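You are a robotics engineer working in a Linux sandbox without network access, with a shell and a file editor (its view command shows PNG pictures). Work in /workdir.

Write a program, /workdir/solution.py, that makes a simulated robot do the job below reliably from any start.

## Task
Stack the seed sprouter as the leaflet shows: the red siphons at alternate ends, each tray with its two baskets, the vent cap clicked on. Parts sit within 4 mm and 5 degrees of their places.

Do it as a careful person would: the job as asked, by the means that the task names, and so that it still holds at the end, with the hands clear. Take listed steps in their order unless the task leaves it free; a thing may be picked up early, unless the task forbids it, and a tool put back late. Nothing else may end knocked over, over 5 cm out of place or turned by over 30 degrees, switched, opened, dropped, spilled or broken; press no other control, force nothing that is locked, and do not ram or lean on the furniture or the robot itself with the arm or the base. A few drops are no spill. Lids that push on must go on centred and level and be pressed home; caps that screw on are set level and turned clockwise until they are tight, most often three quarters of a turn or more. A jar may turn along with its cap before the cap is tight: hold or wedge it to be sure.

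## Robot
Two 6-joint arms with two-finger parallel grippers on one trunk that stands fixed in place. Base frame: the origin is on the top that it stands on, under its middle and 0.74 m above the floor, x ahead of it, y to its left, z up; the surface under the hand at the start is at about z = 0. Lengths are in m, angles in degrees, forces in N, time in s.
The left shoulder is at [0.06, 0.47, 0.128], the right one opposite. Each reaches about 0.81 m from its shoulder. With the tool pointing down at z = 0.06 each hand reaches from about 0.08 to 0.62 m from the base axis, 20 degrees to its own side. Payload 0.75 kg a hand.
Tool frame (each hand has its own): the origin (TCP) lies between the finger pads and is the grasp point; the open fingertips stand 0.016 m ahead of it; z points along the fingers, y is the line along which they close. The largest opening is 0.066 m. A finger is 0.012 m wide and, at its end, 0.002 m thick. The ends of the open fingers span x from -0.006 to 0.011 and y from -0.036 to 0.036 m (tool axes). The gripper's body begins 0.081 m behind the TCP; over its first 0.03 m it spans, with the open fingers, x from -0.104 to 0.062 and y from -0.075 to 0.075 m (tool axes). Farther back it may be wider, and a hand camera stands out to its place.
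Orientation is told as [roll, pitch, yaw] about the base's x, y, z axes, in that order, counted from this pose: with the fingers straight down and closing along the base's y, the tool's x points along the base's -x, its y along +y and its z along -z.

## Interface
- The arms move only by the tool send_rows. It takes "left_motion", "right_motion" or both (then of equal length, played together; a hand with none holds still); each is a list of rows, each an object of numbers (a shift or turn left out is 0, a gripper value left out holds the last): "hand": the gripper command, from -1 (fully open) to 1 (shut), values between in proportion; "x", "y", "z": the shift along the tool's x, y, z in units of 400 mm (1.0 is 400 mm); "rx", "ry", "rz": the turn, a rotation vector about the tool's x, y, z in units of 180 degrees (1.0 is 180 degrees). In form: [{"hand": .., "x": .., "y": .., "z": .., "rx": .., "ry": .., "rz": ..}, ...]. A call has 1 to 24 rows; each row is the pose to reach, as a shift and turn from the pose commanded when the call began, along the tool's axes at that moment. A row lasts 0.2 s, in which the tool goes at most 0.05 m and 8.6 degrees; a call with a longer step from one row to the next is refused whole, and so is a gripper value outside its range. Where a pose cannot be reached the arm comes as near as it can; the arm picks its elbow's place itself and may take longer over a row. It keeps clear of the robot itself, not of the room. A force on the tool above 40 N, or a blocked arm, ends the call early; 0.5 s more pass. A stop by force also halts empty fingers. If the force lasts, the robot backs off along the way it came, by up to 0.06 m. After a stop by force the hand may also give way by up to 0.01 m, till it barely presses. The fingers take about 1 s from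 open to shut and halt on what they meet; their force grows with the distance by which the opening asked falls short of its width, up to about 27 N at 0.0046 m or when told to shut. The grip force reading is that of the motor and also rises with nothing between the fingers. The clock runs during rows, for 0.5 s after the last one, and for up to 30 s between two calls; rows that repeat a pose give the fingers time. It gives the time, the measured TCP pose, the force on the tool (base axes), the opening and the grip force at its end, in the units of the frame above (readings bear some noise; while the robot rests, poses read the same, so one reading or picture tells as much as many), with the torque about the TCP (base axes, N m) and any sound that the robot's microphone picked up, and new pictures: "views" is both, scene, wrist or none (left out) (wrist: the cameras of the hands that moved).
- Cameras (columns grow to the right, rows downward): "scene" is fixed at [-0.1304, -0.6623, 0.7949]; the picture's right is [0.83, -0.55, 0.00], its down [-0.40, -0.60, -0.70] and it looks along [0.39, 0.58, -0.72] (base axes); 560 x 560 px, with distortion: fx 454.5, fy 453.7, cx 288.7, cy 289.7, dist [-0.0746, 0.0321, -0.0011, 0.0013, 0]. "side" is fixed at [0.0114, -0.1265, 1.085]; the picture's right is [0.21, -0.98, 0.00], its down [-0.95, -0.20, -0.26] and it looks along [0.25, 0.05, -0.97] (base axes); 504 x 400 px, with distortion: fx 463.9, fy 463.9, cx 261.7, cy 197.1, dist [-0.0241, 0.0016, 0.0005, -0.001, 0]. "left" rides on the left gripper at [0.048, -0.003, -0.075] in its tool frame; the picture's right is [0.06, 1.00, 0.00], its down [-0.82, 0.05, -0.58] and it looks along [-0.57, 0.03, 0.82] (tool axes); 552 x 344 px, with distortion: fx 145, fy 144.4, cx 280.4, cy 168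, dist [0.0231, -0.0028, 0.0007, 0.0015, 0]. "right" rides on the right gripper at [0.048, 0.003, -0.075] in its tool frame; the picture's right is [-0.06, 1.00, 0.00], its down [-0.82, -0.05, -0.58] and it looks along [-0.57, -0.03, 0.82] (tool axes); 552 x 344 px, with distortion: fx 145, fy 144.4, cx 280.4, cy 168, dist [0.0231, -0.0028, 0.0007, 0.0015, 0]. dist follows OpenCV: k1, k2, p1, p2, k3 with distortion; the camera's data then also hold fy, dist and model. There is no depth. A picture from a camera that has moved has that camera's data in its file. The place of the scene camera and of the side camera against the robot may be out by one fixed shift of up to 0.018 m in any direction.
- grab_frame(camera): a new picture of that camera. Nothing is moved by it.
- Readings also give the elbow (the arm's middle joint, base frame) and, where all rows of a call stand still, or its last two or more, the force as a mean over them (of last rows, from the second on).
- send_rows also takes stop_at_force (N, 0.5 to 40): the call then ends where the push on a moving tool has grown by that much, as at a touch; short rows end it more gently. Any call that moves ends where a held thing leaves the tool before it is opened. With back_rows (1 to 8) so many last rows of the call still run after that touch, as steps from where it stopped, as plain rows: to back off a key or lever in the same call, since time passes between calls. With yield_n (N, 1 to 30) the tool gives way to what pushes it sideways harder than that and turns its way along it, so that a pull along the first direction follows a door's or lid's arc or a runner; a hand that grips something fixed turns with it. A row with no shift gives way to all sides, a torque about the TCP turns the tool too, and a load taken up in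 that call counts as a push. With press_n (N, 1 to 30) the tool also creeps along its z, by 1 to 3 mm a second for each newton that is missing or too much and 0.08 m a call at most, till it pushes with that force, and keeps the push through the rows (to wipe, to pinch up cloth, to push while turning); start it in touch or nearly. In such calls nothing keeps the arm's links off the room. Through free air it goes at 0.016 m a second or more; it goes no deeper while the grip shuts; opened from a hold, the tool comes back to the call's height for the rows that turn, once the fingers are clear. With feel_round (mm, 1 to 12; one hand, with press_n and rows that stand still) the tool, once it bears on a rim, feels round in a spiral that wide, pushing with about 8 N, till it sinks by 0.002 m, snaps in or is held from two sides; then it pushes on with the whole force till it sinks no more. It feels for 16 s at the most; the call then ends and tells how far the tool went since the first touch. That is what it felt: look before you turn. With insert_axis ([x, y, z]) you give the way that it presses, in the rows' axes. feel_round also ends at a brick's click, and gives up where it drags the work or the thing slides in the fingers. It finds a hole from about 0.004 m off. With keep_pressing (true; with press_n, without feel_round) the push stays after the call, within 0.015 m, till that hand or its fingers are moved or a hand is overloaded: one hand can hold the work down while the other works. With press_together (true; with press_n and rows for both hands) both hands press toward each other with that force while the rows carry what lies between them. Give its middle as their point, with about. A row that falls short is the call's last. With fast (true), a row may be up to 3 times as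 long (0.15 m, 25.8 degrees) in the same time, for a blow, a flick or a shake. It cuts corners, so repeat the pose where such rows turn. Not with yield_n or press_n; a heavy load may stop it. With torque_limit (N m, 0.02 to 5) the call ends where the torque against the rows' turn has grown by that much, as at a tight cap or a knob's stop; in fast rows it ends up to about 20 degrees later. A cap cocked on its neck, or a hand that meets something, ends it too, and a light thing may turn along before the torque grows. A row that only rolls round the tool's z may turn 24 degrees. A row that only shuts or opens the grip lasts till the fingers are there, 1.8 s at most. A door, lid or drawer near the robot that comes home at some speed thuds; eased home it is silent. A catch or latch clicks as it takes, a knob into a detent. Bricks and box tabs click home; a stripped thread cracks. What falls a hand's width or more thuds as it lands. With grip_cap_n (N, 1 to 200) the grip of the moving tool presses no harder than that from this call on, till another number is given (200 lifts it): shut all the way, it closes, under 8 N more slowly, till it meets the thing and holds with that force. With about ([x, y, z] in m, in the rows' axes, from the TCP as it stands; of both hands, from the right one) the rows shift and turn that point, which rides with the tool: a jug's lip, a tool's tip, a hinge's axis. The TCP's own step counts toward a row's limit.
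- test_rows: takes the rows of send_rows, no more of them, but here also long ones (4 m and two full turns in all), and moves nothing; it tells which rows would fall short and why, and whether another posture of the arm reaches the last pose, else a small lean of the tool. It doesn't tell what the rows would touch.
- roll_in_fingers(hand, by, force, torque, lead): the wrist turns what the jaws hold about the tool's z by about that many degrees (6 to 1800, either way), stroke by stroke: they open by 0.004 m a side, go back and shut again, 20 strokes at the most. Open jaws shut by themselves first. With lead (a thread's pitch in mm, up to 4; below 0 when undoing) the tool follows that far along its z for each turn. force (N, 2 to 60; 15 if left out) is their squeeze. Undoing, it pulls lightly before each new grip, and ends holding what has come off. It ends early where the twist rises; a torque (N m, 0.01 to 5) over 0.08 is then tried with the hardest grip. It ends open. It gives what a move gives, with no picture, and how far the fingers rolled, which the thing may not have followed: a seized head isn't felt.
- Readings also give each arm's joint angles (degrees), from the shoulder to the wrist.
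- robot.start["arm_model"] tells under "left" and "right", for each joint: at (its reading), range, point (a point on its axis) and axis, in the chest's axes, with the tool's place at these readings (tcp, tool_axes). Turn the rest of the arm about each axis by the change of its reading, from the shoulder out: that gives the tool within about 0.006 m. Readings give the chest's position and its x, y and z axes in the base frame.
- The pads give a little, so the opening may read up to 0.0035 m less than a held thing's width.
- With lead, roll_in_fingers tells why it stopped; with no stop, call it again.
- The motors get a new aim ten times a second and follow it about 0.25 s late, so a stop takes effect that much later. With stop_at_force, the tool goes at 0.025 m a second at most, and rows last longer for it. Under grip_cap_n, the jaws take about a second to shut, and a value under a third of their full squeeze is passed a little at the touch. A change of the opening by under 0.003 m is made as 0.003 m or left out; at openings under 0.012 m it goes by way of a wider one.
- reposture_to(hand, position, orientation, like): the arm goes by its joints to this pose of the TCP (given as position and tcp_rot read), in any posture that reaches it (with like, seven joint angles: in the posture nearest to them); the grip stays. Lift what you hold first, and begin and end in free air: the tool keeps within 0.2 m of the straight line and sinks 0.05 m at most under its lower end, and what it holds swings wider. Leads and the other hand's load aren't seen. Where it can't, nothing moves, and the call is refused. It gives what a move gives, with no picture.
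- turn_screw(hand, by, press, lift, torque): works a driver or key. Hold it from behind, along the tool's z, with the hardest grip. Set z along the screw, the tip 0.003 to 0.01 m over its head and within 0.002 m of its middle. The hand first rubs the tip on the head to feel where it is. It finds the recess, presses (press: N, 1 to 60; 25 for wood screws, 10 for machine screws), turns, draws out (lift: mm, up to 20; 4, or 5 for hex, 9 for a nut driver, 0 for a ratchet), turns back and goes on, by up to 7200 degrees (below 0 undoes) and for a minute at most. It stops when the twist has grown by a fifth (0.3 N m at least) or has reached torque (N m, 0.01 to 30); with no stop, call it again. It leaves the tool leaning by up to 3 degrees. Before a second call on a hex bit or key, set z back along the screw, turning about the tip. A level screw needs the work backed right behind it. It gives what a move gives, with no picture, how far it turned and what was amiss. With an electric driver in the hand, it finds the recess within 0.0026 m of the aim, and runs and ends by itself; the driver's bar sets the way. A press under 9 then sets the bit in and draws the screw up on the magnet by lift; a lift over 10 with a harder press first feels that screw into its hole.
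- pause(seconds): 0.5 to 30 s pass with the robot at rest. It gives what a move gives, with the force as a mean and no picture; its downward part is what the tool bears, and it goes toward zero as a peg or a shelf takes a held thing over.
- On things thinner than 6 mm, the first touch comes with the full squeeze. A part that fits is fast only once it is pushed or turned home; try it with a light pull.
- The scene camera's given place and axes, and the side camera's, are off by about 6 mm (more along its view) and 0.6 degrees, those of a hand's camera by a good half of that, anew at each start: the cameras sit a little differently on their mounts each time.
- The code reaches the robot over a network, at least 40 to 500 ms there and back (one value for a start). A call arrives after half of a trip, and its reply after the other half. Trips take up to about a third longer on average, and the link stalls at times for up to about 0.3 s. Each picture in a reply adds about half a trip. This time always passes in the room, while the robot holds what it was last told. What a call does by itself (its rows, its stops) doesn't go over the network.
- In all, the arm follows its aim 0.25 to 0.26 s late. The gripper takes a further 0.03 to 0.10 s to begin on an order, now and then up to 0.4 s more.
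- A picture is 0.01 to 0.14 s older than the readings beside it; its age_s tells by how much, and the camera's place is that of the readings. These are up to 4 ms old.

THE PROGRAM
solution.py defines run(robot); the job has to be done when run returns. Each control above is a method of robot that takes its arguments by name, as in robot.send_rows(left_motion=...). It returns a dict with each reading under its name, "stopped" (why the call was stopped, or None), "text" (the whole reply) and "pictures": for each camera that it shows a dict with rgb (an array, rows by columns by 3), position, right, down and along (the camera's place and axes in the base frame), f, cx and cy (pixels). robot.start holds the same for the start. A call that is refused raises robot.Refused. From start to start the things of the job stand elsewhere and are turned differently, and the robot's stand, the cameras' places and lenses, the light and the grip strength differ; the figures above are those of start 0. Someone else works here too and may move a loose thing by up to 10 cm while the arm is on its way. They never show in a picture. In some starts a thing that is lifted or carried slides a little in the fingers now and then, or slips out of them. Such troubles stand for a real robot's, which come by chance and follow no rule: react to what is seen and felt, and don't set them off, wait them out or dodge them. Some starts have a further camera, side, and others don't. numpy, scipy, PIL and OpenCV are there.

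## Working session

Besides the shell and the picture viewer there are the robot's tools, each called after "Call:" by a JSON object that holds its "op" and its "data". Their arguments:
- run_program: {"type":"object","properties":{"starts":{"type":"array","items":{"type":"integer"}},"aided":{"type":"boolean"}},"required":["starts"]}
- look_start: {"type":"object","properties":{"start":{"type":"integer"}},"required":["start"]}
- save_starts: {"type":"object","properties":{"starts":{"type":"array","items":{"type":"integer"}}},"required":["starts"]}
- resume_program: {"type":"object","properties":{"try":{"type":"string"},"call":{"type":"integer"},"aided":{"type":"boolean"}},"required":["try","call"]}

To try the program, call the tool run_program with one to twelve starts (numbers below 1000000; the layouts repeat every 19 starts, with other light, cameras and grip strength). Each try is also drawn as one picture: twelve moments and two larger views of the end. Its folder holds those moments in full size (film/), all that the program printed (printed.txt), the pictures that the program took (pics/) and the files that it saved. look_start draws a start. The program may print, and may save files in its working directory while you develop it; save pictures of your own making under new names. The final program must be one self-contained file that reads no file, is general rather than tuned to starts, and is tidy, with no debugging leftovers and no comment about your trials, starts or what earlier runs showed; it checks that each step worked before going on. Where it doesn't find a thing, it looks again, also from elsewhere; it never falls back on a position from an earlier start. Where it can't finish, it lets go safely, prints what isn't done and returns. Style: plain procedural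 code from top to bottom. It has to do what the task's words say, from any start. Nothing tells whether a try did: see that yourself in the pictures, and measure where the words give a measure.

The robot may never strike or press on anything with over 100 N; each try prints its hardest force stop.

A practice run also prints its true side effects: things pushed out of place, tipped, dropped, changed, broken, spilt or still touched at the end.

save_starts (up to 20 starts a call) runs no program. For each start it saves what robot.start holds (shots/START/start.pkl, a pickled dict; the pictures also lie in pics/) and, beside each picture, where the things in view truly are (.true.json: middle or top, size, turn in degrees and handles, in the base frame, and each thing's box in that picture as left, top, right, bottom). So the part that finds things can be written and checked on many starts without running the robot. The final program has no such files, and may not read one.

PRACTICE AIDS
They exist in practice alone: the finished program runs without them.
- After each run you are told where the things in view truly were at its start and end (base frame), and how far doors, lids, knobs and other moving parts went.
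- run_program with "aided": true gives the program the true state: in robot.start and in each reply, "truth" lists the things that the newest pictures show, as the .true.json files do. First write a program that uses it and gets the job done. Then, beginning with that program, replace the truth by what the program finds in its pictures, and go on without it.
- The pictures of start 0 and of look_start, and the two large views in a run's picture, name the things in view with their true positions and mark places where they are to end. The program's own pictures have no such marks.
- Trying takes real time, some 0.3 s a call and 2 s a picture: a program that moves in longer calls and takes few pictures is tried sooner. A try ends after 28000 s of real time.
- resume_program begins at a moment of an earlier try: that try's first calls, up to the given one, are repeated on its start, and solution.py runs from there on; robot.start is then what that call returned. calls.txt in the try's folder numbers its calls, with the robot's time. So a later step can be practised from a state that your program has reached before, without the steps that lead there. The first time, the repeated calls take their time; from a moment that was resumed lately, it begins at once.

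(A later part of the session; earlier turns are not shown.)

View /workdir/tmp/a.png

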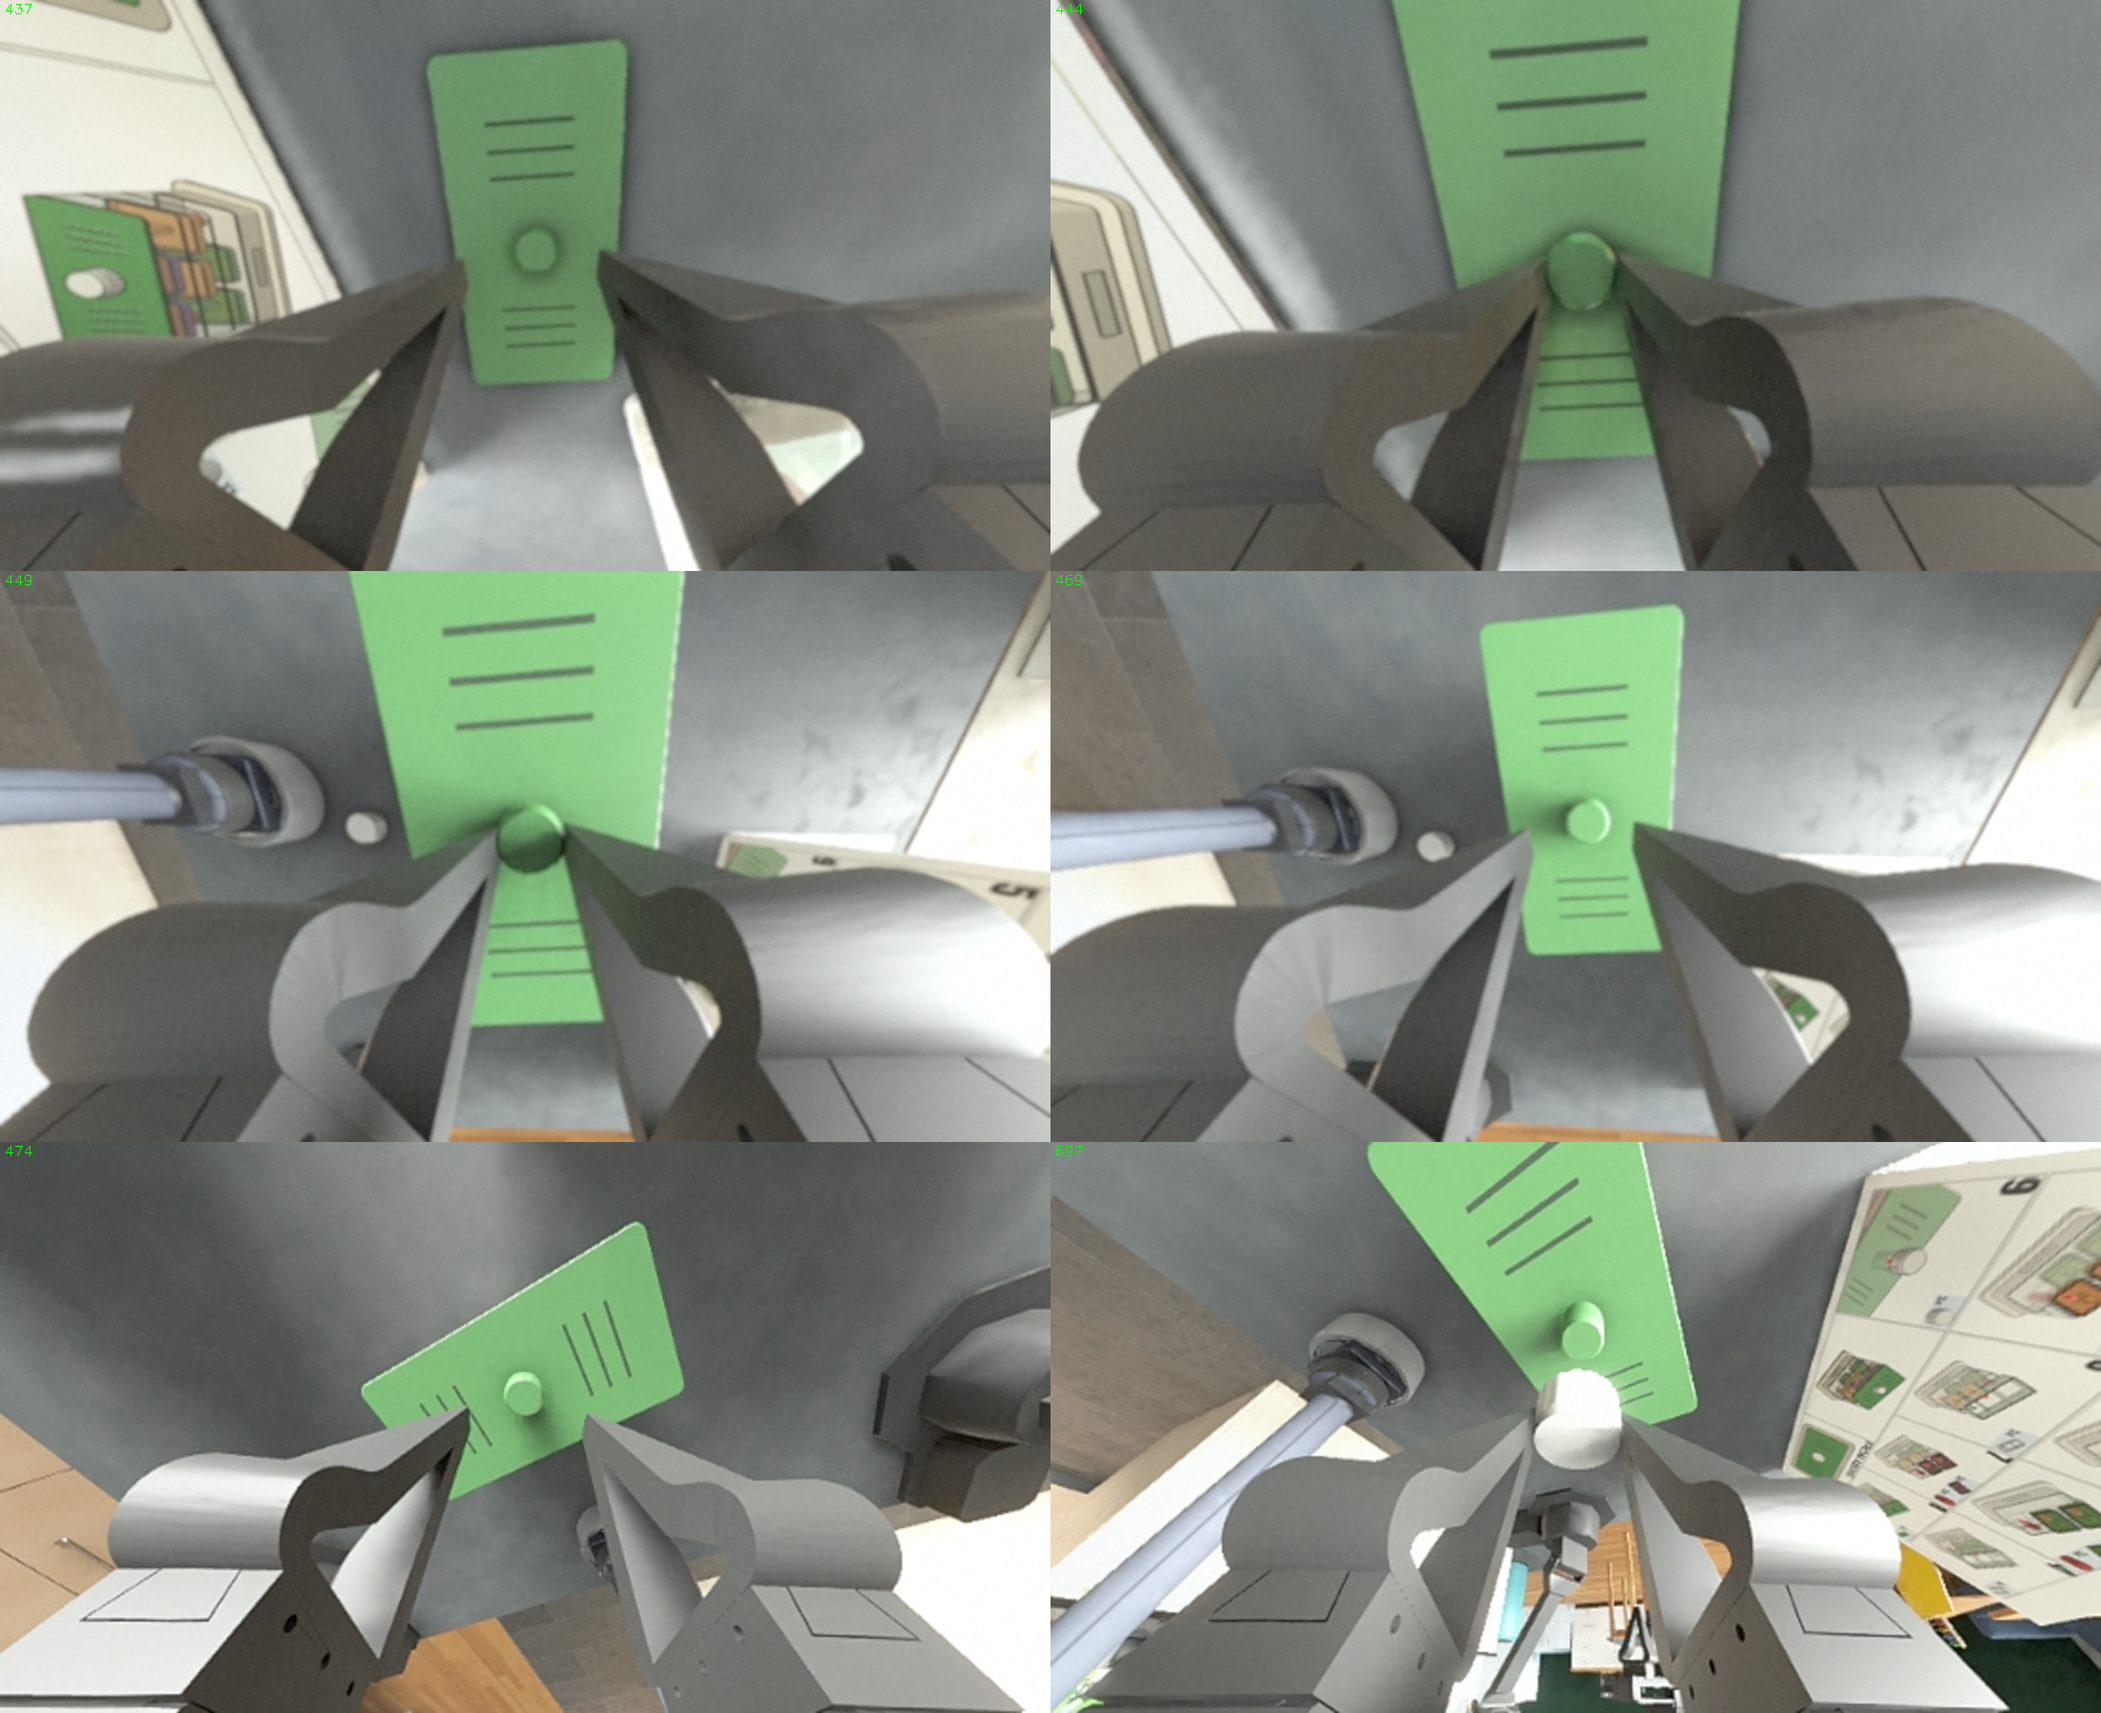

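```bash
cd /workdir && ls && wc -l src/*.py && cat src/p1*.py
```

```text
a5.py
ba.py
ba2.py
ba3.py
base0.py
build.sh
dev1.py
devlib.py
devq.py
dump.py
ex1.py
ex2.py
ex3.py
ex4.py
ex5.py
ex6.py
ex7.py
ex8.py
g1.py
g2.py
g3.py
g4.py
g5.py
g6.py
k1.py
kin0.py
lib0.py
m1.py
m2.py
mont.py
pics
plot0.py
rp.py
runs
shots
solution.py
src
start0
t1.py
t10.py
t2.py
t3.py
t4.py
t5.py
t6.py
t7.py
t8.py
t9.py
t9b.py
tmp
u1.py
u2.py
u3.py
u4.py
u5.py
u6.py
u7.py
u8.py
vis0.py
z1.py
  260 src/p1_geometry.py
  163 src/p2_arm.py
  238 src/p3_vision.py
  213 src/p4_find.py
  232 src/p5_motion.py
  173 src/p6_plan.py
  111 src/p7_look.py
  289 src/p8_task.py
 1679 total
"""Stack the seed sprouter: three trays with baskets and siphons, the lid and the vent cap.

The hand cameras find the parts by their outlines. One Kalman filter holds the
places of the parts and the errors of both arms, and every picture refines it.
Lengths are in metres and angles in radians; a pose is a 4 x 4 matrix.
"""
import cv2
import numpy as np
from numpy.linalg import inv, norm
from scipy.linalg import block_diag
from scipy.optimize import linear_sum_assignment
from scipy.spatial import ConvexHull
from scipy.spatial.transform import Rotation

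MM = 1e-3
DEG = np.pi / 180
X, Y, Z = np.eye(3)


class Trouble(Exception):
    """A step did not work."""


# ---------------------------------------------------------------- poses and shapes

def pose(shift=(0, 0, 0), turn=(0, 0, 0)):
    T = np.eye(4)
    T[:3, :3] = cv2.Rodrigues(np.array(turn, float))[0]
    T[:3, 3] = shift
    return T


def upright(x, y, z=0.0, yaw=0.0):
    return pose((x, y, z), Z * yaw)


def raised(T, height):
    return pose(Z * height) @ T


def twist(T):
    """The shift and the rotation vector of a pose."""
    return np.r_[T[:3, 3], Rotation.from_matrix(T[:3, :3]).as_rotvec()]


def adjoint(T):
    """Carries a small twist from the frame T into the frame that T is given in."""
    R = T[:3, :3]
    return np.block([[R, np.cross(T[:3, 3], R.T).T], [np.zeros((3, 3)), R]])


def apply(T, points):
    return points @ T[:3, :3].T + T[:3, 3]


def yaw_of(T):
    return np.arctan2(T[1, 0], T[0, 0])


def tilt_of(T):
    return np.arccos(min(T[2, 2], 1.0))


def wrap(angle):
    return (angle + np.pi) % (2 * np.pi) - np.pi


def spread(across, up, tilt, yaw):
    """The covariance of a pose, from deviations in mm and degrees."""
    return np.diag([across * MM, across * MM, up * MM, tilt * DEG, tilt * DEG, yaw * DEG]) ** 2


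def ring(length, width, radius, z):
    """A level rectangle with round corners, from measures in mm."""
    points = []
    for k, (sx, sy) in enumerate(((1, 1), (-1, 1), (-1, -1), (1, -1))):
        for a in np.linspace(k, k + 1, 5) * np.pi / 2:
            points.append((sx * (length / 2 - radius) + radius * np.cos(a),
                           sy * (width / 2 - radius) + radius * np.sin(a), z))
    return np.array(points) * MM


def disc(diameter, z):
    a = np.arange(24) * np.pi / 12
    return np.c_[diameter / 2 * np.cos(a), diameter / 2 * np.sin(a), np.full(24, z)] * MM


def solid(*rings):
    """The convex hull of the rings: corners, face planes, and edges with their two faces."""
    corners = np.vstack(rings)
    hull = ConvexHull(corners)
    planes = hull.equations
    edges = [(face[k - 2], face[k - 1], i, beside[k])
             for i, (face, beside) in enumerate(zip(hull.simplices, hull.neighbors))
             for k in range(3)
             if beside[k] > i and planes[i, :3] @ planes[beside[k], :3] < 1 - 1e-7]
    return dict(corners=corners, planes=planes, edges=np.array(edges),
                faces=np.unique(planes.round(6), axis=0), middle=corners.mean(0))


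def outline(shape, eye, step):
    """Points along the outline of a solid seen from eye, with their tangents and normals."""
    front = shape["planes"][:, :3] @ eye + shape["planes"][:, 3] > 0
    edges = shape["edges"][front[shape["edges"][:, 2]] != front[shape["edges"][:, 3]]]
    first = shape["corners"][edges[:, 0]]
    along = shape["corners"][edges[:, 1]] - first
    length = norm(along, axis=1)
    end = np.cumsum(length)
    s = np.arange(step / 2, length.sum(), step)
    k = np.searchsorted(end, s)
    tangent = along[k] / length[k, None]
    points = first[k] + tangent * (length[k] - end[k] + s)[:, None]
    normal = np.cross(tangent, points - eye)
    normal *= np.sign(((points - shape["middle"]) * normal).sum(1))[:, None]
    return points, tangent, normal / (norm(normal, axis=1)[:, None] + 1e-12)


def silhouette(pieces, eye, step):
    """The outline of a thing that is made of several solids."""
    parts = []
    for piece in pieces:
        points, tangent, normal = outline(piece, eye, step)
        clear = np.ones(len(points), bool)
        for other in pieces:
            if other is not piece:
                clear &= np.isinf(entry(other, eye, points + normal * step / 2))
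        parts.append(np.c_[points, tangent, normal][clear])
    return np.hsplit(np.vstack(parts), 3)


def entry(shape, eye, points):
    """Where the rays from eye to the points enter a solid: 1 is at the point, inf is a miss."""
    faces = shape["faces"]
    slope = (points - eye) @ faces[:, :3].T
    t = -(faces[:, :3] @ eye + faces[:, 3]) / np.where(slope == 0, 1e-12, slope)
    enter = np.where(slope < 0, t, -np.inf).max(1)
    leave = np.where(slope >= 0, t, np.inf).min(1)
    return np.where((enter < leave) & (leave > 0), enter, np.inf)


def distance(shape, points):
    """How far points lie outside a solid, at the least."""
    return (points @ shape["faces"][:, :3].T + shape["faces"][:, 3]).max(-1)


# ---------------------------------------------------------------- the parts

# A part's frame stands at the middle of its foot. A tray's stub is at its +x end.
SHAPES = {
    "dish": [solid(ring(175.8, 91.6, 5.7, 51.3), ring(175.8, 92, 5.7, 6)),
             solid(ring(199.5, 116, 14, 9.2), ring(197, 115.5, 14, 1.8))],
    "tray": [solid(ring(175.4, 91.6, 5.7, 45.5), ring(175.4, 91.6, 5.7, 6), ring(168, 84.5, 3, 0))],
    "lid": [solid(ring(176.4, 92.4, 7, 7), ring(176.4, 92.4, 7, 5), ring(168, 84, 3, 0))],
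    "basket": [solid(ring(55, 83, 6, 14.5), ring(53.5, 81.5, 6, 4.5))],
    "siphon": [solid(disc(19, 0), disc(19, 24.5), disc(13.5, 29))],
    "cap": [solid(disc(32, 0), disc(31, 20.5))],
}
BODIES = {
    "dish": solid(ring(176, 92, 5.5, 52), ring(200, 116, 12, 9), ring(200, 116, 12, 0)),
    "tray": SHAPES["tray"][0],
    "lid": solid(ring(176, 92, 6.5, 7), ring(176, 92, 6.5, 0), disc(22, 27)),
    "basket": solid(ring(55, 83, 6, 14.5), ring(55, 83, 6, 0), ring(6, 25, 1, 30)),
    "siphon": SHAPES["siphon"][0],
    "cap": SHAPES["cap"][0],
    "leaflet": solid(ring(420, 193, 1, 0), ring(420, 4, 1, 265) + Y * 45 * MM),
    "foot": solid(disc(115, 0), disc(110, 110)),
    "pole": solid(disc(50, 100), disc(50, 700) - X * 0.2),
    "turret": solid(disc(200, 0), disc(200, 25), disc(130, 170)),
}
# For the search: length, width and height of a part's upper and lower edge, in mm.
OUTLINES = {
    "dish": ((175.5, 91.5, 51.5), (199, 116, 5)),
    "tray": ((175.5, 91.5, 45.5), (175.5, 91.5, 4)),
    "lid": ((176, 92, 7), (176, 92, 5)),
    "basket": ((55, 83, 14.5), (55, 83, 5)),
    "siphon": ((19, 19, 25), (19, 19, 0)),
    "cap": ((32, 32, 20.5), (32, 32, 0)),
}
ROUND = ("siphon", "cap")
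# Each sort of part: its kind, how many there are, the channel in which it stands out
# from the mat, and its tint (red against green, yellow against blue).
SORTS = {
    "lid": ("lid", 1, "green", (-0.41, 0.26)),
    "orange basket": ("basket", 2, "orange", (0.53, 0.6)),
    "green basket": ("basket", 2, "green", (-0.31, 0.23)),
    "purple basket": ("basket", 2, "purple", (0.33, -0.25)),
    "siphon": ("siphon", 3, "red", (1.2, 0.68)),
    "dish": ("dish", 1, "pale", (0.1, 0.13)),
    "tray": ("tray", 3, "pale", (0.0, 0.03)),
    "vent cap": ("cap", 1, "pale", (0.05, 0.02)),
}
CHANNELS = {
    "pale": (1 / 3, 1 / 3, 1 / 3),
    "green": (-0.5, 1, -0.5),
    "orange": (1, 0, -1),
    "purple": (0.5, -1, 0.5),
    "red": (1, -1, 0),
}

STUB = np.array([63.5, 0, 27]) * MM

# One finger as convex pieces, in mm: tool x, distance outward from the pad, tool z.
FINGER = [
    [(x, t, z) for xs, ts, z in (((-1.5, 8), (0, 2), 16), ((-16, 18), (6, 25), -36),
                                 ((-20, 18), (7, 25), -59)) for x in xs for t in ts],
    [(x, t, z) for x, z in ((18, -38), (21.5, -43), (24, -49), (23.5, -55), (18, -60))
     for t in (6, 26)],
    [(x, t, z) for x in (-20, 18) for t, z in ((7, -59), (26, -59), (7, -81), (42, -81))],
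]


def finger_pieces(width):
    return [(np.array(piece) * MM + Y * width / 2) * (1, side, 1)
            for side in (-1, 1) for piece in FINGER]


# ---------------------------------------------------------------- the filter

# A node is a dict whose pose "T" is estimated; "at" gives its rows in the covariance.
FILTER = dict(nodes=[], cov=np.zeros((0, 0)))
THINGS = []


def add_node(node, T, cov):
    n = len(FILTER["cov"])
    FILTER["cov"] = np.pad(FILTER["cov"], (0, 6))
    FILTER["nodes"].append(node)
    node["at"] = slice(n, n + 6)
    reset_node(node, T, cov)
    return node


def reset_node(node, T, cov):
    node["T"] = T
    FILTER["cov"][node["at"]] = 0
    FILTER["cov"][:, node["at"]] = 0
    loosen_node(node, cov)


def loosen_node(node, cov):
    FILTER["cov"][node["at"], node["at"]] += cov


def update_filter(jacobian, prior, shift, posterior):
    """Takes in that the twist jacobian @ state, of covariance prior, was found to be shift."""
    gain = np.linalg.solve(prior, jacobian @ FILTER["cov"]).T
    change = gain @ shift
    cov = FILTER["cov"] - gain @ (prior - posterior) @ gain.T
    FILTER["cov"] = (cov + cov.T) / 2
    for node in FILTER["nodes"]:
        node["T"] = node["T"] @ pose(*change[node["at"]].reshape(2, 3))


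def narrow_filter(jacobian, cov, shift=0.0):
    """Takes in that the twist jacobian @ state is shift, to within cov."""
    prior = jacobian @ FILTER["cov"] @ jacobian.T
    posterior = inv(inv(prior) + inv(cov))
    update_filter(jacobian, prior, (posterior @ inv(cov) * shift).sum(1), posterior)
```

```bash
cd /workdir && cat src/p2*.py src/p3*.py
```

```text
# ---------------------------------------------------------------- the arms

# Joints: waist, shoulder, elbow, forearm roll, wrist pitch, wrist roll; all 0 points straight up.
AXES = (Z, Y, Y, Z, Y, Z)
DOWN = np.diag([-1.0, 1.0, -1.0])
OPEN = 0.066
ARMS = {}


def make_arm(start, name):
    model = start["arm_model"][name]
    points = np.array(model["point"] + [model["tcp"]]) + start["chest position"]
    upper, fore, hand = (norm(points[b] - points[a]) for a, b in ((1, 3), (3, 5), (5, 7)))
    arm = dict(name=name, side=np.sign(points[1, 1]), shoulder=points[1], held=None,
               offsets=(0, 0, upper, fore, 0, 0), lengths=(upper, fore, hand),
               trim=np.zeros((2, 6)), synced=False, resting=False, snapped=False, plan=None)
    take_readings(arm, start)
    arm["mount"] = inv(arm["read"]) @ camera_pose(start["pictures"][name])
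    errors = [spread(4, 4, 1.0, 0.1)]
    for axis, offset in zip(AXES, (1.5, 2, 2, 2.5, 2.5, 3)):
        errors.append(np.diag(np.r_[np.full(3, 0.6 * MM), (0.2 + axis * offset) * DEG]) ** 2)
    errors += [spread(3, 3, 0.4, 0.4), spread(0, 0, 0, 0)]
    arm["errors"] = [add_node({}, np.eye(4), cov) for cov in errors]
    # The joints' errors largely cancel at the fingertips.
    frames = chain(arm, arm["q"])
    jacobian = np.zeros((3, len(FILTER["cov"])))
    for node, frame in zip(arm["errors"], frames[:7]):
        jacobian[:, node["at"]] = adjoint(inv(frames[7]) @ frame)[:3]
    narrow_filter(jacobian, np.eye(3) * (5 * MM) ** 2)
    return arm


def chain(arm, q, true=True):
    """The frames of the base, the six links and the tool: as they truly lie, or as read."""
    errors = [node["T"] for node in arm["errors"]] if true else [np.eye(4)] * 7
    frames = [pose(arm["shoulder"]) @ errors[0]]
    for axis, offset, angle, error in zip(AXES, arm["offsets"], q, errors[1:]):
        frames.append(frames[-1] @ pose(Z * offset, axis * angle) @ error)
    return frames + [frames[-1] @ pose(Z * arm["lengths"][2])]


def tool_pose(arm):
    return chain(arm, arm["q"])[-1]


def model_joints(arm, T):
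    """The joints of the error-free arm for a tool pose; stretched if it is out of reach."""
    upper, fore, hand = arm["lengths"]
    wrist = T[:3, 3] - hand * T[:3, 2] - arm["shoulder"]
    bend = np.arccos(np.clip((wrist @ wrist - upper ** 2 - fore ** 2) / (2 * upper * fore), -1, 1))
    waist = np.arctan2(wrist[1], wrist[0])
    lean = np.arctan2(norm(wrist[:2]), wrist[2])
    lean -= np.arctan2(fore * np.sin(bend), upper + fore * np.cos(bend))
    R = (pose(turn=Z * waist) @ pose(turn=Y * (lean + bend)))[:3, :3].T @ T[:3, :3]
    return np.array([waist, lean, bend, np.arctan2(R[1, 2], R[0, 2]),
                     np.arccos(np.clip(R[2, 2], -1, 1)), np.arctan2(R[2, 1], -R[2, 0])])


def true_joints(arm, T, rounds):
    """The readings at which the tool truly stands at T."""
    aim = T
    q = model_joints(arm, aim)
    for _ in range(rounds):
        aim = chain(arm, q, true=False)[-1] @ inv(chain(arm, q)[-1]) @ T
        q = model_joints(arm, aim)
    return q


def joints_for(arm, T, rounds=3):
    q = true_joints(arm, T, rounds)
    return q if room_in_joints(q) > 0 else None


def reach(arm, T):
    q = joints_for(arm, T)
    if q is None:
        raise Trouble(f"the {arm['name']} arm does not reach")
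    return q


def room_in_joints(q):
    low = np.array([-140, -50, 14, -120, 15, -171]) * DEG
    high = np.array([140, 78, 155, 120, 122, 171]) * DEG
    return min((q - low).min(), (high - q).min())


def take_readings(arm, reply):
    name = arm["name"]
    arm["read"] = pose(reply[name + "_position"])
    turn = Rotation.from_euler("xyz", reply[name + "_tcp_rot"], degrees=True)
    arm["read"][:3, :3] = turn.as_matrix() @ DOWN
    arm["q"] = model_joints(arm, arm["read"])
    arm["width"], arm["push"] = reply[name + "_width"], reply[name + "_force"][2]
    arm["snapped"] |= "snap" in str(reply.get("heard"))


def lead(arm, q, way):
    """How far each joint's command has to lie from it to move it up (way 1), down (-1) or not (0)."""
    out = arm["lengths"][0] * np.sin(q[1]) + arm["lengths"][1] * np.sin(q[1] + q[2])
    up = np.array([0.1, 0.3 - 1.2 * out, 0, 0.15, 0.15, 0.12]) * DEG + arm["trim"][0]
    down = np.array([-0.1, -0.15 - 5 * out, -0.8, -0.15, -0.3, -0.2]) * DEG + arm["trim"][1]
    return (up + down) / 2 + way * (up - down) / 2


def reposture(robot, arm, q):
    """Goes to the joints q by a command that does not depend on the one before."""
    order = q + lead(arm, q, np.sign(q - arm["q"]))
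    T = chain(arm, order, true=False)[-1]
    angles = Rotation.from_matrix(T[:3, :3] @ DOWN).as_euler("xyz", degrees=True)
    reply = robot.reposture_to(hand=arm["name"], position=T[:3, 3].tolist(),
                               orientation=angles.tolist())
    take_readings(arm, reply)
    arm.update(order=order, synced=not reply["stopped"])


def send(robot, arm, orders):
    """Commands the joints orders, one a row."""
    for first in range(0, len(orders), 24):
        part = orders[first:first + 24]
        base = inv(chain(arm, arm["order"], true=False)[-1])
        steps = [twist(base @ chain(arm, q, true=False)[-1]) / np.repeat([0.4, np.pi], 3)
                 for q in part]
        rows = [dict(zip(("x", "y", "z", "rx", "ry", "rz"), step.tolist())) for step in steps]
        reply = robot.send_rows(**{arm["name"] + "_motion": rows})
        take_readings(arm, reply)
        arm["order"] = part[-1]
        if reply["stopped"] or "out of reach" in reply["text"]:
            arm.update(order=arm["q"], synced=False)
            raise Trouble(f"the {arm['name']} arm was stopped on its way")


def follow(robot, arm, path, step=40 * MM, learn=True):
    """Moves through the joint readings in path, at most step a row.

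    A joint that is to stand still is commanded to the middle of its friction, where it sticks best.
    """
    orders, before = [arm["order"]], arm["q"]
    for q in path:
        way = np.sign(q - before) * (abs(q - before) > 1e-5)
        begin, end = before + lead(arm, before, way), q + lead(arm, q, way)
        count = rows_needed(arm, before, q, step)
        for order in np.linspace(begin, end, count + 1)[1:]:
            parts = rows_needed(arm, orders[-1], order, 48 * MM, 8.4 * DEG)
            orders += list(np.linspace(orders[-1], order, parts + 1)[1:])
        before = q
    send(robot, arm, orders[1:] + orders[-1:])
    if learn:
        missing = np.clip(path[-1] - arm["q"], -0.6 * DEG, 0.6 * DEG)
        arm["trim"] += 0.3 * missing * [way > 0, way < 0]


def rows_needed(arm, a, b, step, turn=7 * DEG):
    tools = [chain(arm, a + (b - a) * s, true=False)[-1] for s in np.linspace(0, 1, 5)]
    moves = [twist(inv(p) @ q) for p, q in zip(tools, tools[1:])]
    return 1 + int(4 * max(max(norm(m[:3]) / step, norm(m[3:]) / turn) for m in moves))


def set_grip(robot, arm, width):
    """Opens the fingers to width; 0 shuts them on what lies between."""
    row = dict(hand=float(np.clip(1 - 2 * width / OPEN, -1, 1)))
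    take_readings(arm, robot.send_rows(**{arm["name"] + "_motion": [row]}))


# ---------------------------------------------------------------- pictures

SEEN = 0.6
FAINTEST = 2.0


def camera_pose(picture):
    T = pose(picture["position"])
    axes = np.array([picture["right"], picture["down"], picture["along"]]).T
    T[:3, :3] = Rotation.from_matrix(axes).as_matrix()
    return T


def pixels(view, points):
    """Projects points given in the camera's frame."""
    lens = view["lens"]
    depth = np.maximum(points[..., 2], 1e-4)
    x, y = np.clip(points[..., 0] / depth, -3, 3), np.clip(points[..., 1] / depth, -3, 3)
    k1, k2, p1, p2, k3 = lens["dist"]
    r2 = np.minimum(x * x + y * y, 7)
    gain = 1 + r2 * (k1 + r2 * (k2 + r2 * k3))
    u = lens["f"] * (x * gain + 2 * p1 * x * y + p2 * (r2 + 2 * x * x)) + lens["cx"]
    v = lens["fy"] * (y * gain + p1 * (r2 + 2 * y * y) + 2 * p2 * x * y) + lens["cy"]
    return np.stack([u, v], -1).astype(np.float32)


def sample(image, uv, border=cv2.BORDER_REPLICATE):
    if len(uv) == 0:
        return np.zeros(uv.shape[:-1] + image.shape[2:], np.float32)
    if uv.ndim == 2:
        return sample(image, uv[None], border)[0]
    return cv2.remap(image, uv.astype(np.float32), None, cv2.INTER_LINEAR, borderMode=border)


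def camera_frames(view):
    """The frames at which the nodes of the arm's errors act; the last one is the camera."""
    arm = view["arm"]
    frames = chain(arm, view["q"])
    mount = frames[7] @ arm["mount"] @ arm["errors"][7]["T"]
    return frames[:7] + [mount, mount @ arm["errors"][8]["T"]]


def make_view(arm, picture):
    """Prepares a picture: its colours are balanced so that the mat is grey."""
    view = dict(arm=arm, lens=picture, width=arm["width"],
                q=model_joints(arm, camera_pose(picture) @ inv(arm["mount"])))
    open_view(view)
    rgb = cv2.GaussianBlur(picture["rgb"].astype(np.float32), (0, 0), 0.6)
    ground = np.mgrid[-0.1:0.7:0.01, -0.55:0.55:0.01, 0:1].reshape(3, -1).T
    uv = pixels(view, apply(inv(camera_frames(view)[-1]), ground))
    seen = sample(rgb, uv[sample(view["free"], uv, cv2.BORDER_CONSTANT) > 0.99])
    if arm["held"] is None and len(seen) > 100:
        arm["mat"] = np.median(seen[seen.sum(1) <= np.percentile(seen.sum(1), 60)], axis=0) + 1
    mat = arm["mat"]
    view["rgb"] = rgb * (mat.mean() / mat)
    view["mat"] = mat.mean()
    view["channels"] = {name: view["rgb"] @ np.float32(mix) for name, mix in CHANNELS.items()}
    light = view["channels"]["pale"] + np.float32(view["mat"])
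    for name, channel in view["channels"].items():
        channel *= 80 / view["mat"] if name == "pale" else 160 / light
    return view


def open_view(view):
    """Gives the view an error of its own in the filter, and masks the fingers."""
    arm = view["arm"]
    reset_node(arm["errors"][8], np.eye(4), spread(0.3, 0.3, 0.12, 0.12))
    to_camera = inv(arm["mount"] @ arm["errors"][7]["T"])
    free = np.zeros(view["lens"]["rgb"].shape[:2], np.float32)
    free[2:-2, 2:-2] = 1
    for piece in finger_pieces(view["width"]):
        points = apply(to_camera, piece)
        points = np.vstack([points + d * MM for d in (X, -X, Y, -Y)])
        cv2.fillConvexPoly(free, cv2.convexHull(pixels(view, points).astype(np.int32)), 0)
    view["free"] = cv2.erode(free, np.ones((3, 3)))


def world_pose(thing):
    """A held thing's pose is kept in the frame of its hand's camera."""
    arm = thing["hand"]
    if arm is None:
        return thing["T"]
    return tool_pose(arm) @ arm["mount"] @ arm["errors"][7]["T"] @ thing["T"]


def predict(view, thing):
    """The thing's pose in the camera's frame, and how the filter's nodes move it."""
    jacobian = np.zeros((6, len(FILTER["cov"])))
    if "at" in thing:
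        jacobian[:, thing["at"]] = np.eye(6)
    if thing["hand"] is view["arm"]:
        return thing["T"], jacobian
    frames = camera_frames(view)
    to_thing = inv(world_pose(thing))
    for node, frame in zip(view["arm"]["errors"], frames):
        jacobian[:, node["at"]] = -adjoint(to_thing @ frame)
    return inv(to_thing @ frames[-1]), jacobian


def neighbours(view, thing):
    """The other things near the line of sight, with their poses in the camera's frame."""
    to_camera = inv(camera_frames(view)[-1])
    poses = [(other, other["T"] if other["hand"] is view["arm"] else to_camera @ world_pose(other))
             for other in THINGS if other is not thing and other is not thing["inside"]]
    middle = apply(predict(view, thing)[0], thing["body"]["middle"])
    near = []
    for other, T in poses:
        centre = apply(T, other["body"]["middle"])
        apart = np.arccos(np.clip(centre @ middle / norm(centre) / norm(middle), -1, 1))
        if apart < 0.1 + 1.3 * (other["radius"] / norm(centre) + thing["radius"] / norm(middle)):
            near.append((other, T))
    return near


def visible_outline(view, thing, T, others):
    """The free part of a thing's outline: pixels, outward normals, and their motion per twist."""
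    step = 2 * max(norm(T[:3, 3]), 0.08) / view["lens"]["f"]
    step = min(step, thing["radius"] / 6)
    points, tangent, normal = silhouette(thing["shape"], inv(T)[:3, 3], step)
    total = len(points)
    uv = pixels(view, apply(T, points))
    keep = (sample(view["free"], uv, cv2.BORDER_CONSTANT) > 0.99) & (apply(T, points)[:, 2] > 0.02)
    for other, U in others:
        confusing = thing["channel"] in ("pale", other["channel"]) and thing["kind"] != "cap"
        for out in (0, 1.2 * step):
            probe = apply(inv(U) @ T, points + normal * out)
            keep &= entry(other["body"], inv(U)[:3, 3], probe) >= (np.inf if confusing else 1)
    points, tangent, normal, uv = points[keep], tangent[keep], normal[keep], uv[keep]
    motion = np.stack([pixels(view, apply(T, points + d * MM)) - pixels(view, apply(T, points - d * MM))
                       for d in (X, Y, Z)], -1) / (2 * MM)
    along = np.einsum("nij,nj->ni", motion, tangent)
    across = np.c_[along[:, 1], -along[:, 0]] / (norm(along, axis=1)[:, None] + 1e-9)
    across *= np.sign(np.einsum("ni,nij,nj->n", across, motion, normal))[:, None]
    push = np.einsum("ni,nij->nj", across, motion)
    return uv, across, np.c_[push, np.cross(points, push)], len(uv) / max(total, 1)


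def nearest_edges(view, channel, uv, across, reach):
    """Along each normal, the offset and the strength of the best edge that is brighter inside."""
    s = np.arange(-2 * reach.max(initial=1) - 1, 2 * reach.max(initial=1) + 1.01, 0.25)
    line = uv[:, None] + s[:, None] * across[:, None]
    profile = sample(view["channels"][channel], line)
    free = sample(view["free"], line, cv2.BORDER_CONSTANT)[:, 2:-2] > 0.5
    slope, s = (profile[:, :-4] - profile[:, 4:]) * free, s[2:-2]
    left, middle, right = slope[:, :-2], slope[:, 1:-1], slope[:, 2:]
    peak = (middle >= left) & (middle > right) & (middle > 0) & free[:, :-2] & free[:, 2:]
    worth = np.sqrt(middle * peak) * np.exp(-0.5 * (s[1:-1] / reach[:, None]) ** 2)
    i, k = np.arange(len(uv)), worth.argmax(1)
    a, b, c = left[i, k], middle[i, k], right[i, k]
    return s[1:-1][k] + 0.125 * np.clip((a - c) / (a - 2 * b + c - 1e-9), -1, 1), b * peak[i, k]


def fit_outlines(view, things):
    """Fits the things' outlines to the picture together, within what the filter allows.

    Gives a record for each thing that is in view, and the prior covariance of their twists.
    """
    fits = []
    for thing in things:
        T, jacobian = predict(view, thing)
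        fit = dict(thing=thing, T=T, jacobian=jacobian, others=neighbours(view, thing))
        if len(visible_outline(view, thing, T, fit["others"])[0]) >= 12:
            fits.append(fit)
    if not fits:
        return [], None
    # Each fit has seven unknowns: the twist, and how far the edges are shifted outward by blur.
    jacobian = np.vstack([np.pad(fit["jacobian"], ((0, 1), (0, 0))) for fit in fits])
    prior = jacobian @ FILTER["cov"] @ jacobian.T
    for k, fit in enumerate(fits):
        fit["rows"] = slice(7 * k, 7 * k + 7)
        prior[fit["rows"], fit["rows"]] += model_error(fit["thing"], fit["T"])
    stiffness, x = inv(prior), np.zeros(len(prior))
    for limit in (12, 7, 4.5, 3, 2, 1.3, 1, 1):
        for fit in fits:
            match_edges(view, fit, x[fit["rows"]], prior[fit["rows"], fit["rows"]], limit)
        for narrowing in (1, 0.5, 0.3, 0.3):
            information, pull = stiffness.copy(), np.zeros(len(x))
            for fit in fits:
                J, rows = fit["motion"], fit["rows"]
                miss = (J @ x[rows] - fit["goal"]) / np.maximum(0.35, narrowing * fit["reach"])
                weight = fit["clear"] / (1 + miss ** 2) / (0.3 ** 2 * max(1, len(J) / 40))
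                fit["information"], fit["pull"] = (J.T * weight) @ J, (J.T * weight) @ fit["goal"]
                information[rows, rows] += fit["information"]
                pull[rows] = fit["pull"]
            x = np.linalg.solve(information, pull)
    for fit in fits:
        fit["shift"] = x[fit["rows"]]
        fit["support"] = support(fit)
    return fits, prior


def model_error(thing, T):
    """How far one fit may be off for reasons that all its edges share."""
    far = norm(T[:3, 3])
    cov = np.pad(spread(0.05 + 0.5 * far, 0.05 + 0.5 * far, 0.1 + 2 * far, 0.1 + 0.5 * far), (0, 1))
    cov[:3, :3] += np.outer(inv(T)[:3, 3], inv(T)[:3, 3]) * 0.004 ** 2
    cov[6, 6] = 0.3 ** 2
    if "at" not in thing:
        cov[:6, :6] += thing["doubt"]
    return cov


def match_edges(view, fit, shift, prior, limit):
    thing = fit["thing"]
    T = fit["T"] @ pose(shift[:3], shift[3:6])
    uv, across, motion, fit["share"] = visible_outline(view, thing, T, fit["others"])
    motion = np.c_[motion, np.ones(len(uv))]
    reach = np.clip(1.5 * np.sqrt(np.einsum("ni,ij,nj->n", motion, prior, motion)), 1, limit)
    offset, strength = nearest_edges(view, thing["channel"], uv, across, reach)
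    fit.update(motion=motion, reach=reach, goal=offset + motion[:, :6] @ shift[:6],
               clear=strength > FAINTEST, strength=strength)


def support(fit):
    """The share of the outline that lies on an edge, in the direction where it is least."""
    if len(fit["goal"]) < 12 or abs(fit["shift"][6]) > 1.6:
        return 0.0
    good = fit["clear"] & (abs(fit["motion"] @ fit["shift"] - fit["goal"]) < 0.9)
    level = fit["motion"][:, [0, 1, 5]] / [1, 1, fit["thing"]["radius"]]
    floor = np.eye(3) * 0.02 * (level ** 2).sum()
    ratio = np.linalg.solve(level.T @ level + floor, level[good].T @ level[good] + floor * good.mean())
    return np.linalg.eigvals(ratio).real.min()


def observe(view, things):
    """Refines the filter with those outlines that are seen where expected. Gives all fits."""
    fits, prior = fit_outlines(view, things)
    taken = [fit for fit in fits if fit["support"] > SEEN]
    if taken:
        rows = np.concatenate([np.r_[fit["rows"]] for fit in taken])
        prior = prior[np.ix_(rows, rows)]
        posterior = inv(inv(prior) + block_diag(*(fit["information"] for fit in taken)))
        jacobian = np.vstack([np.pad(fit["jacobian"], ((0, 1), (0, 0))) for fit in taken])
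        shift = posterior @ np.concatenate([fit["pull"] for fit in taken])
        update_filter(jacobian, prior, shift, posterior)
    return fits
```

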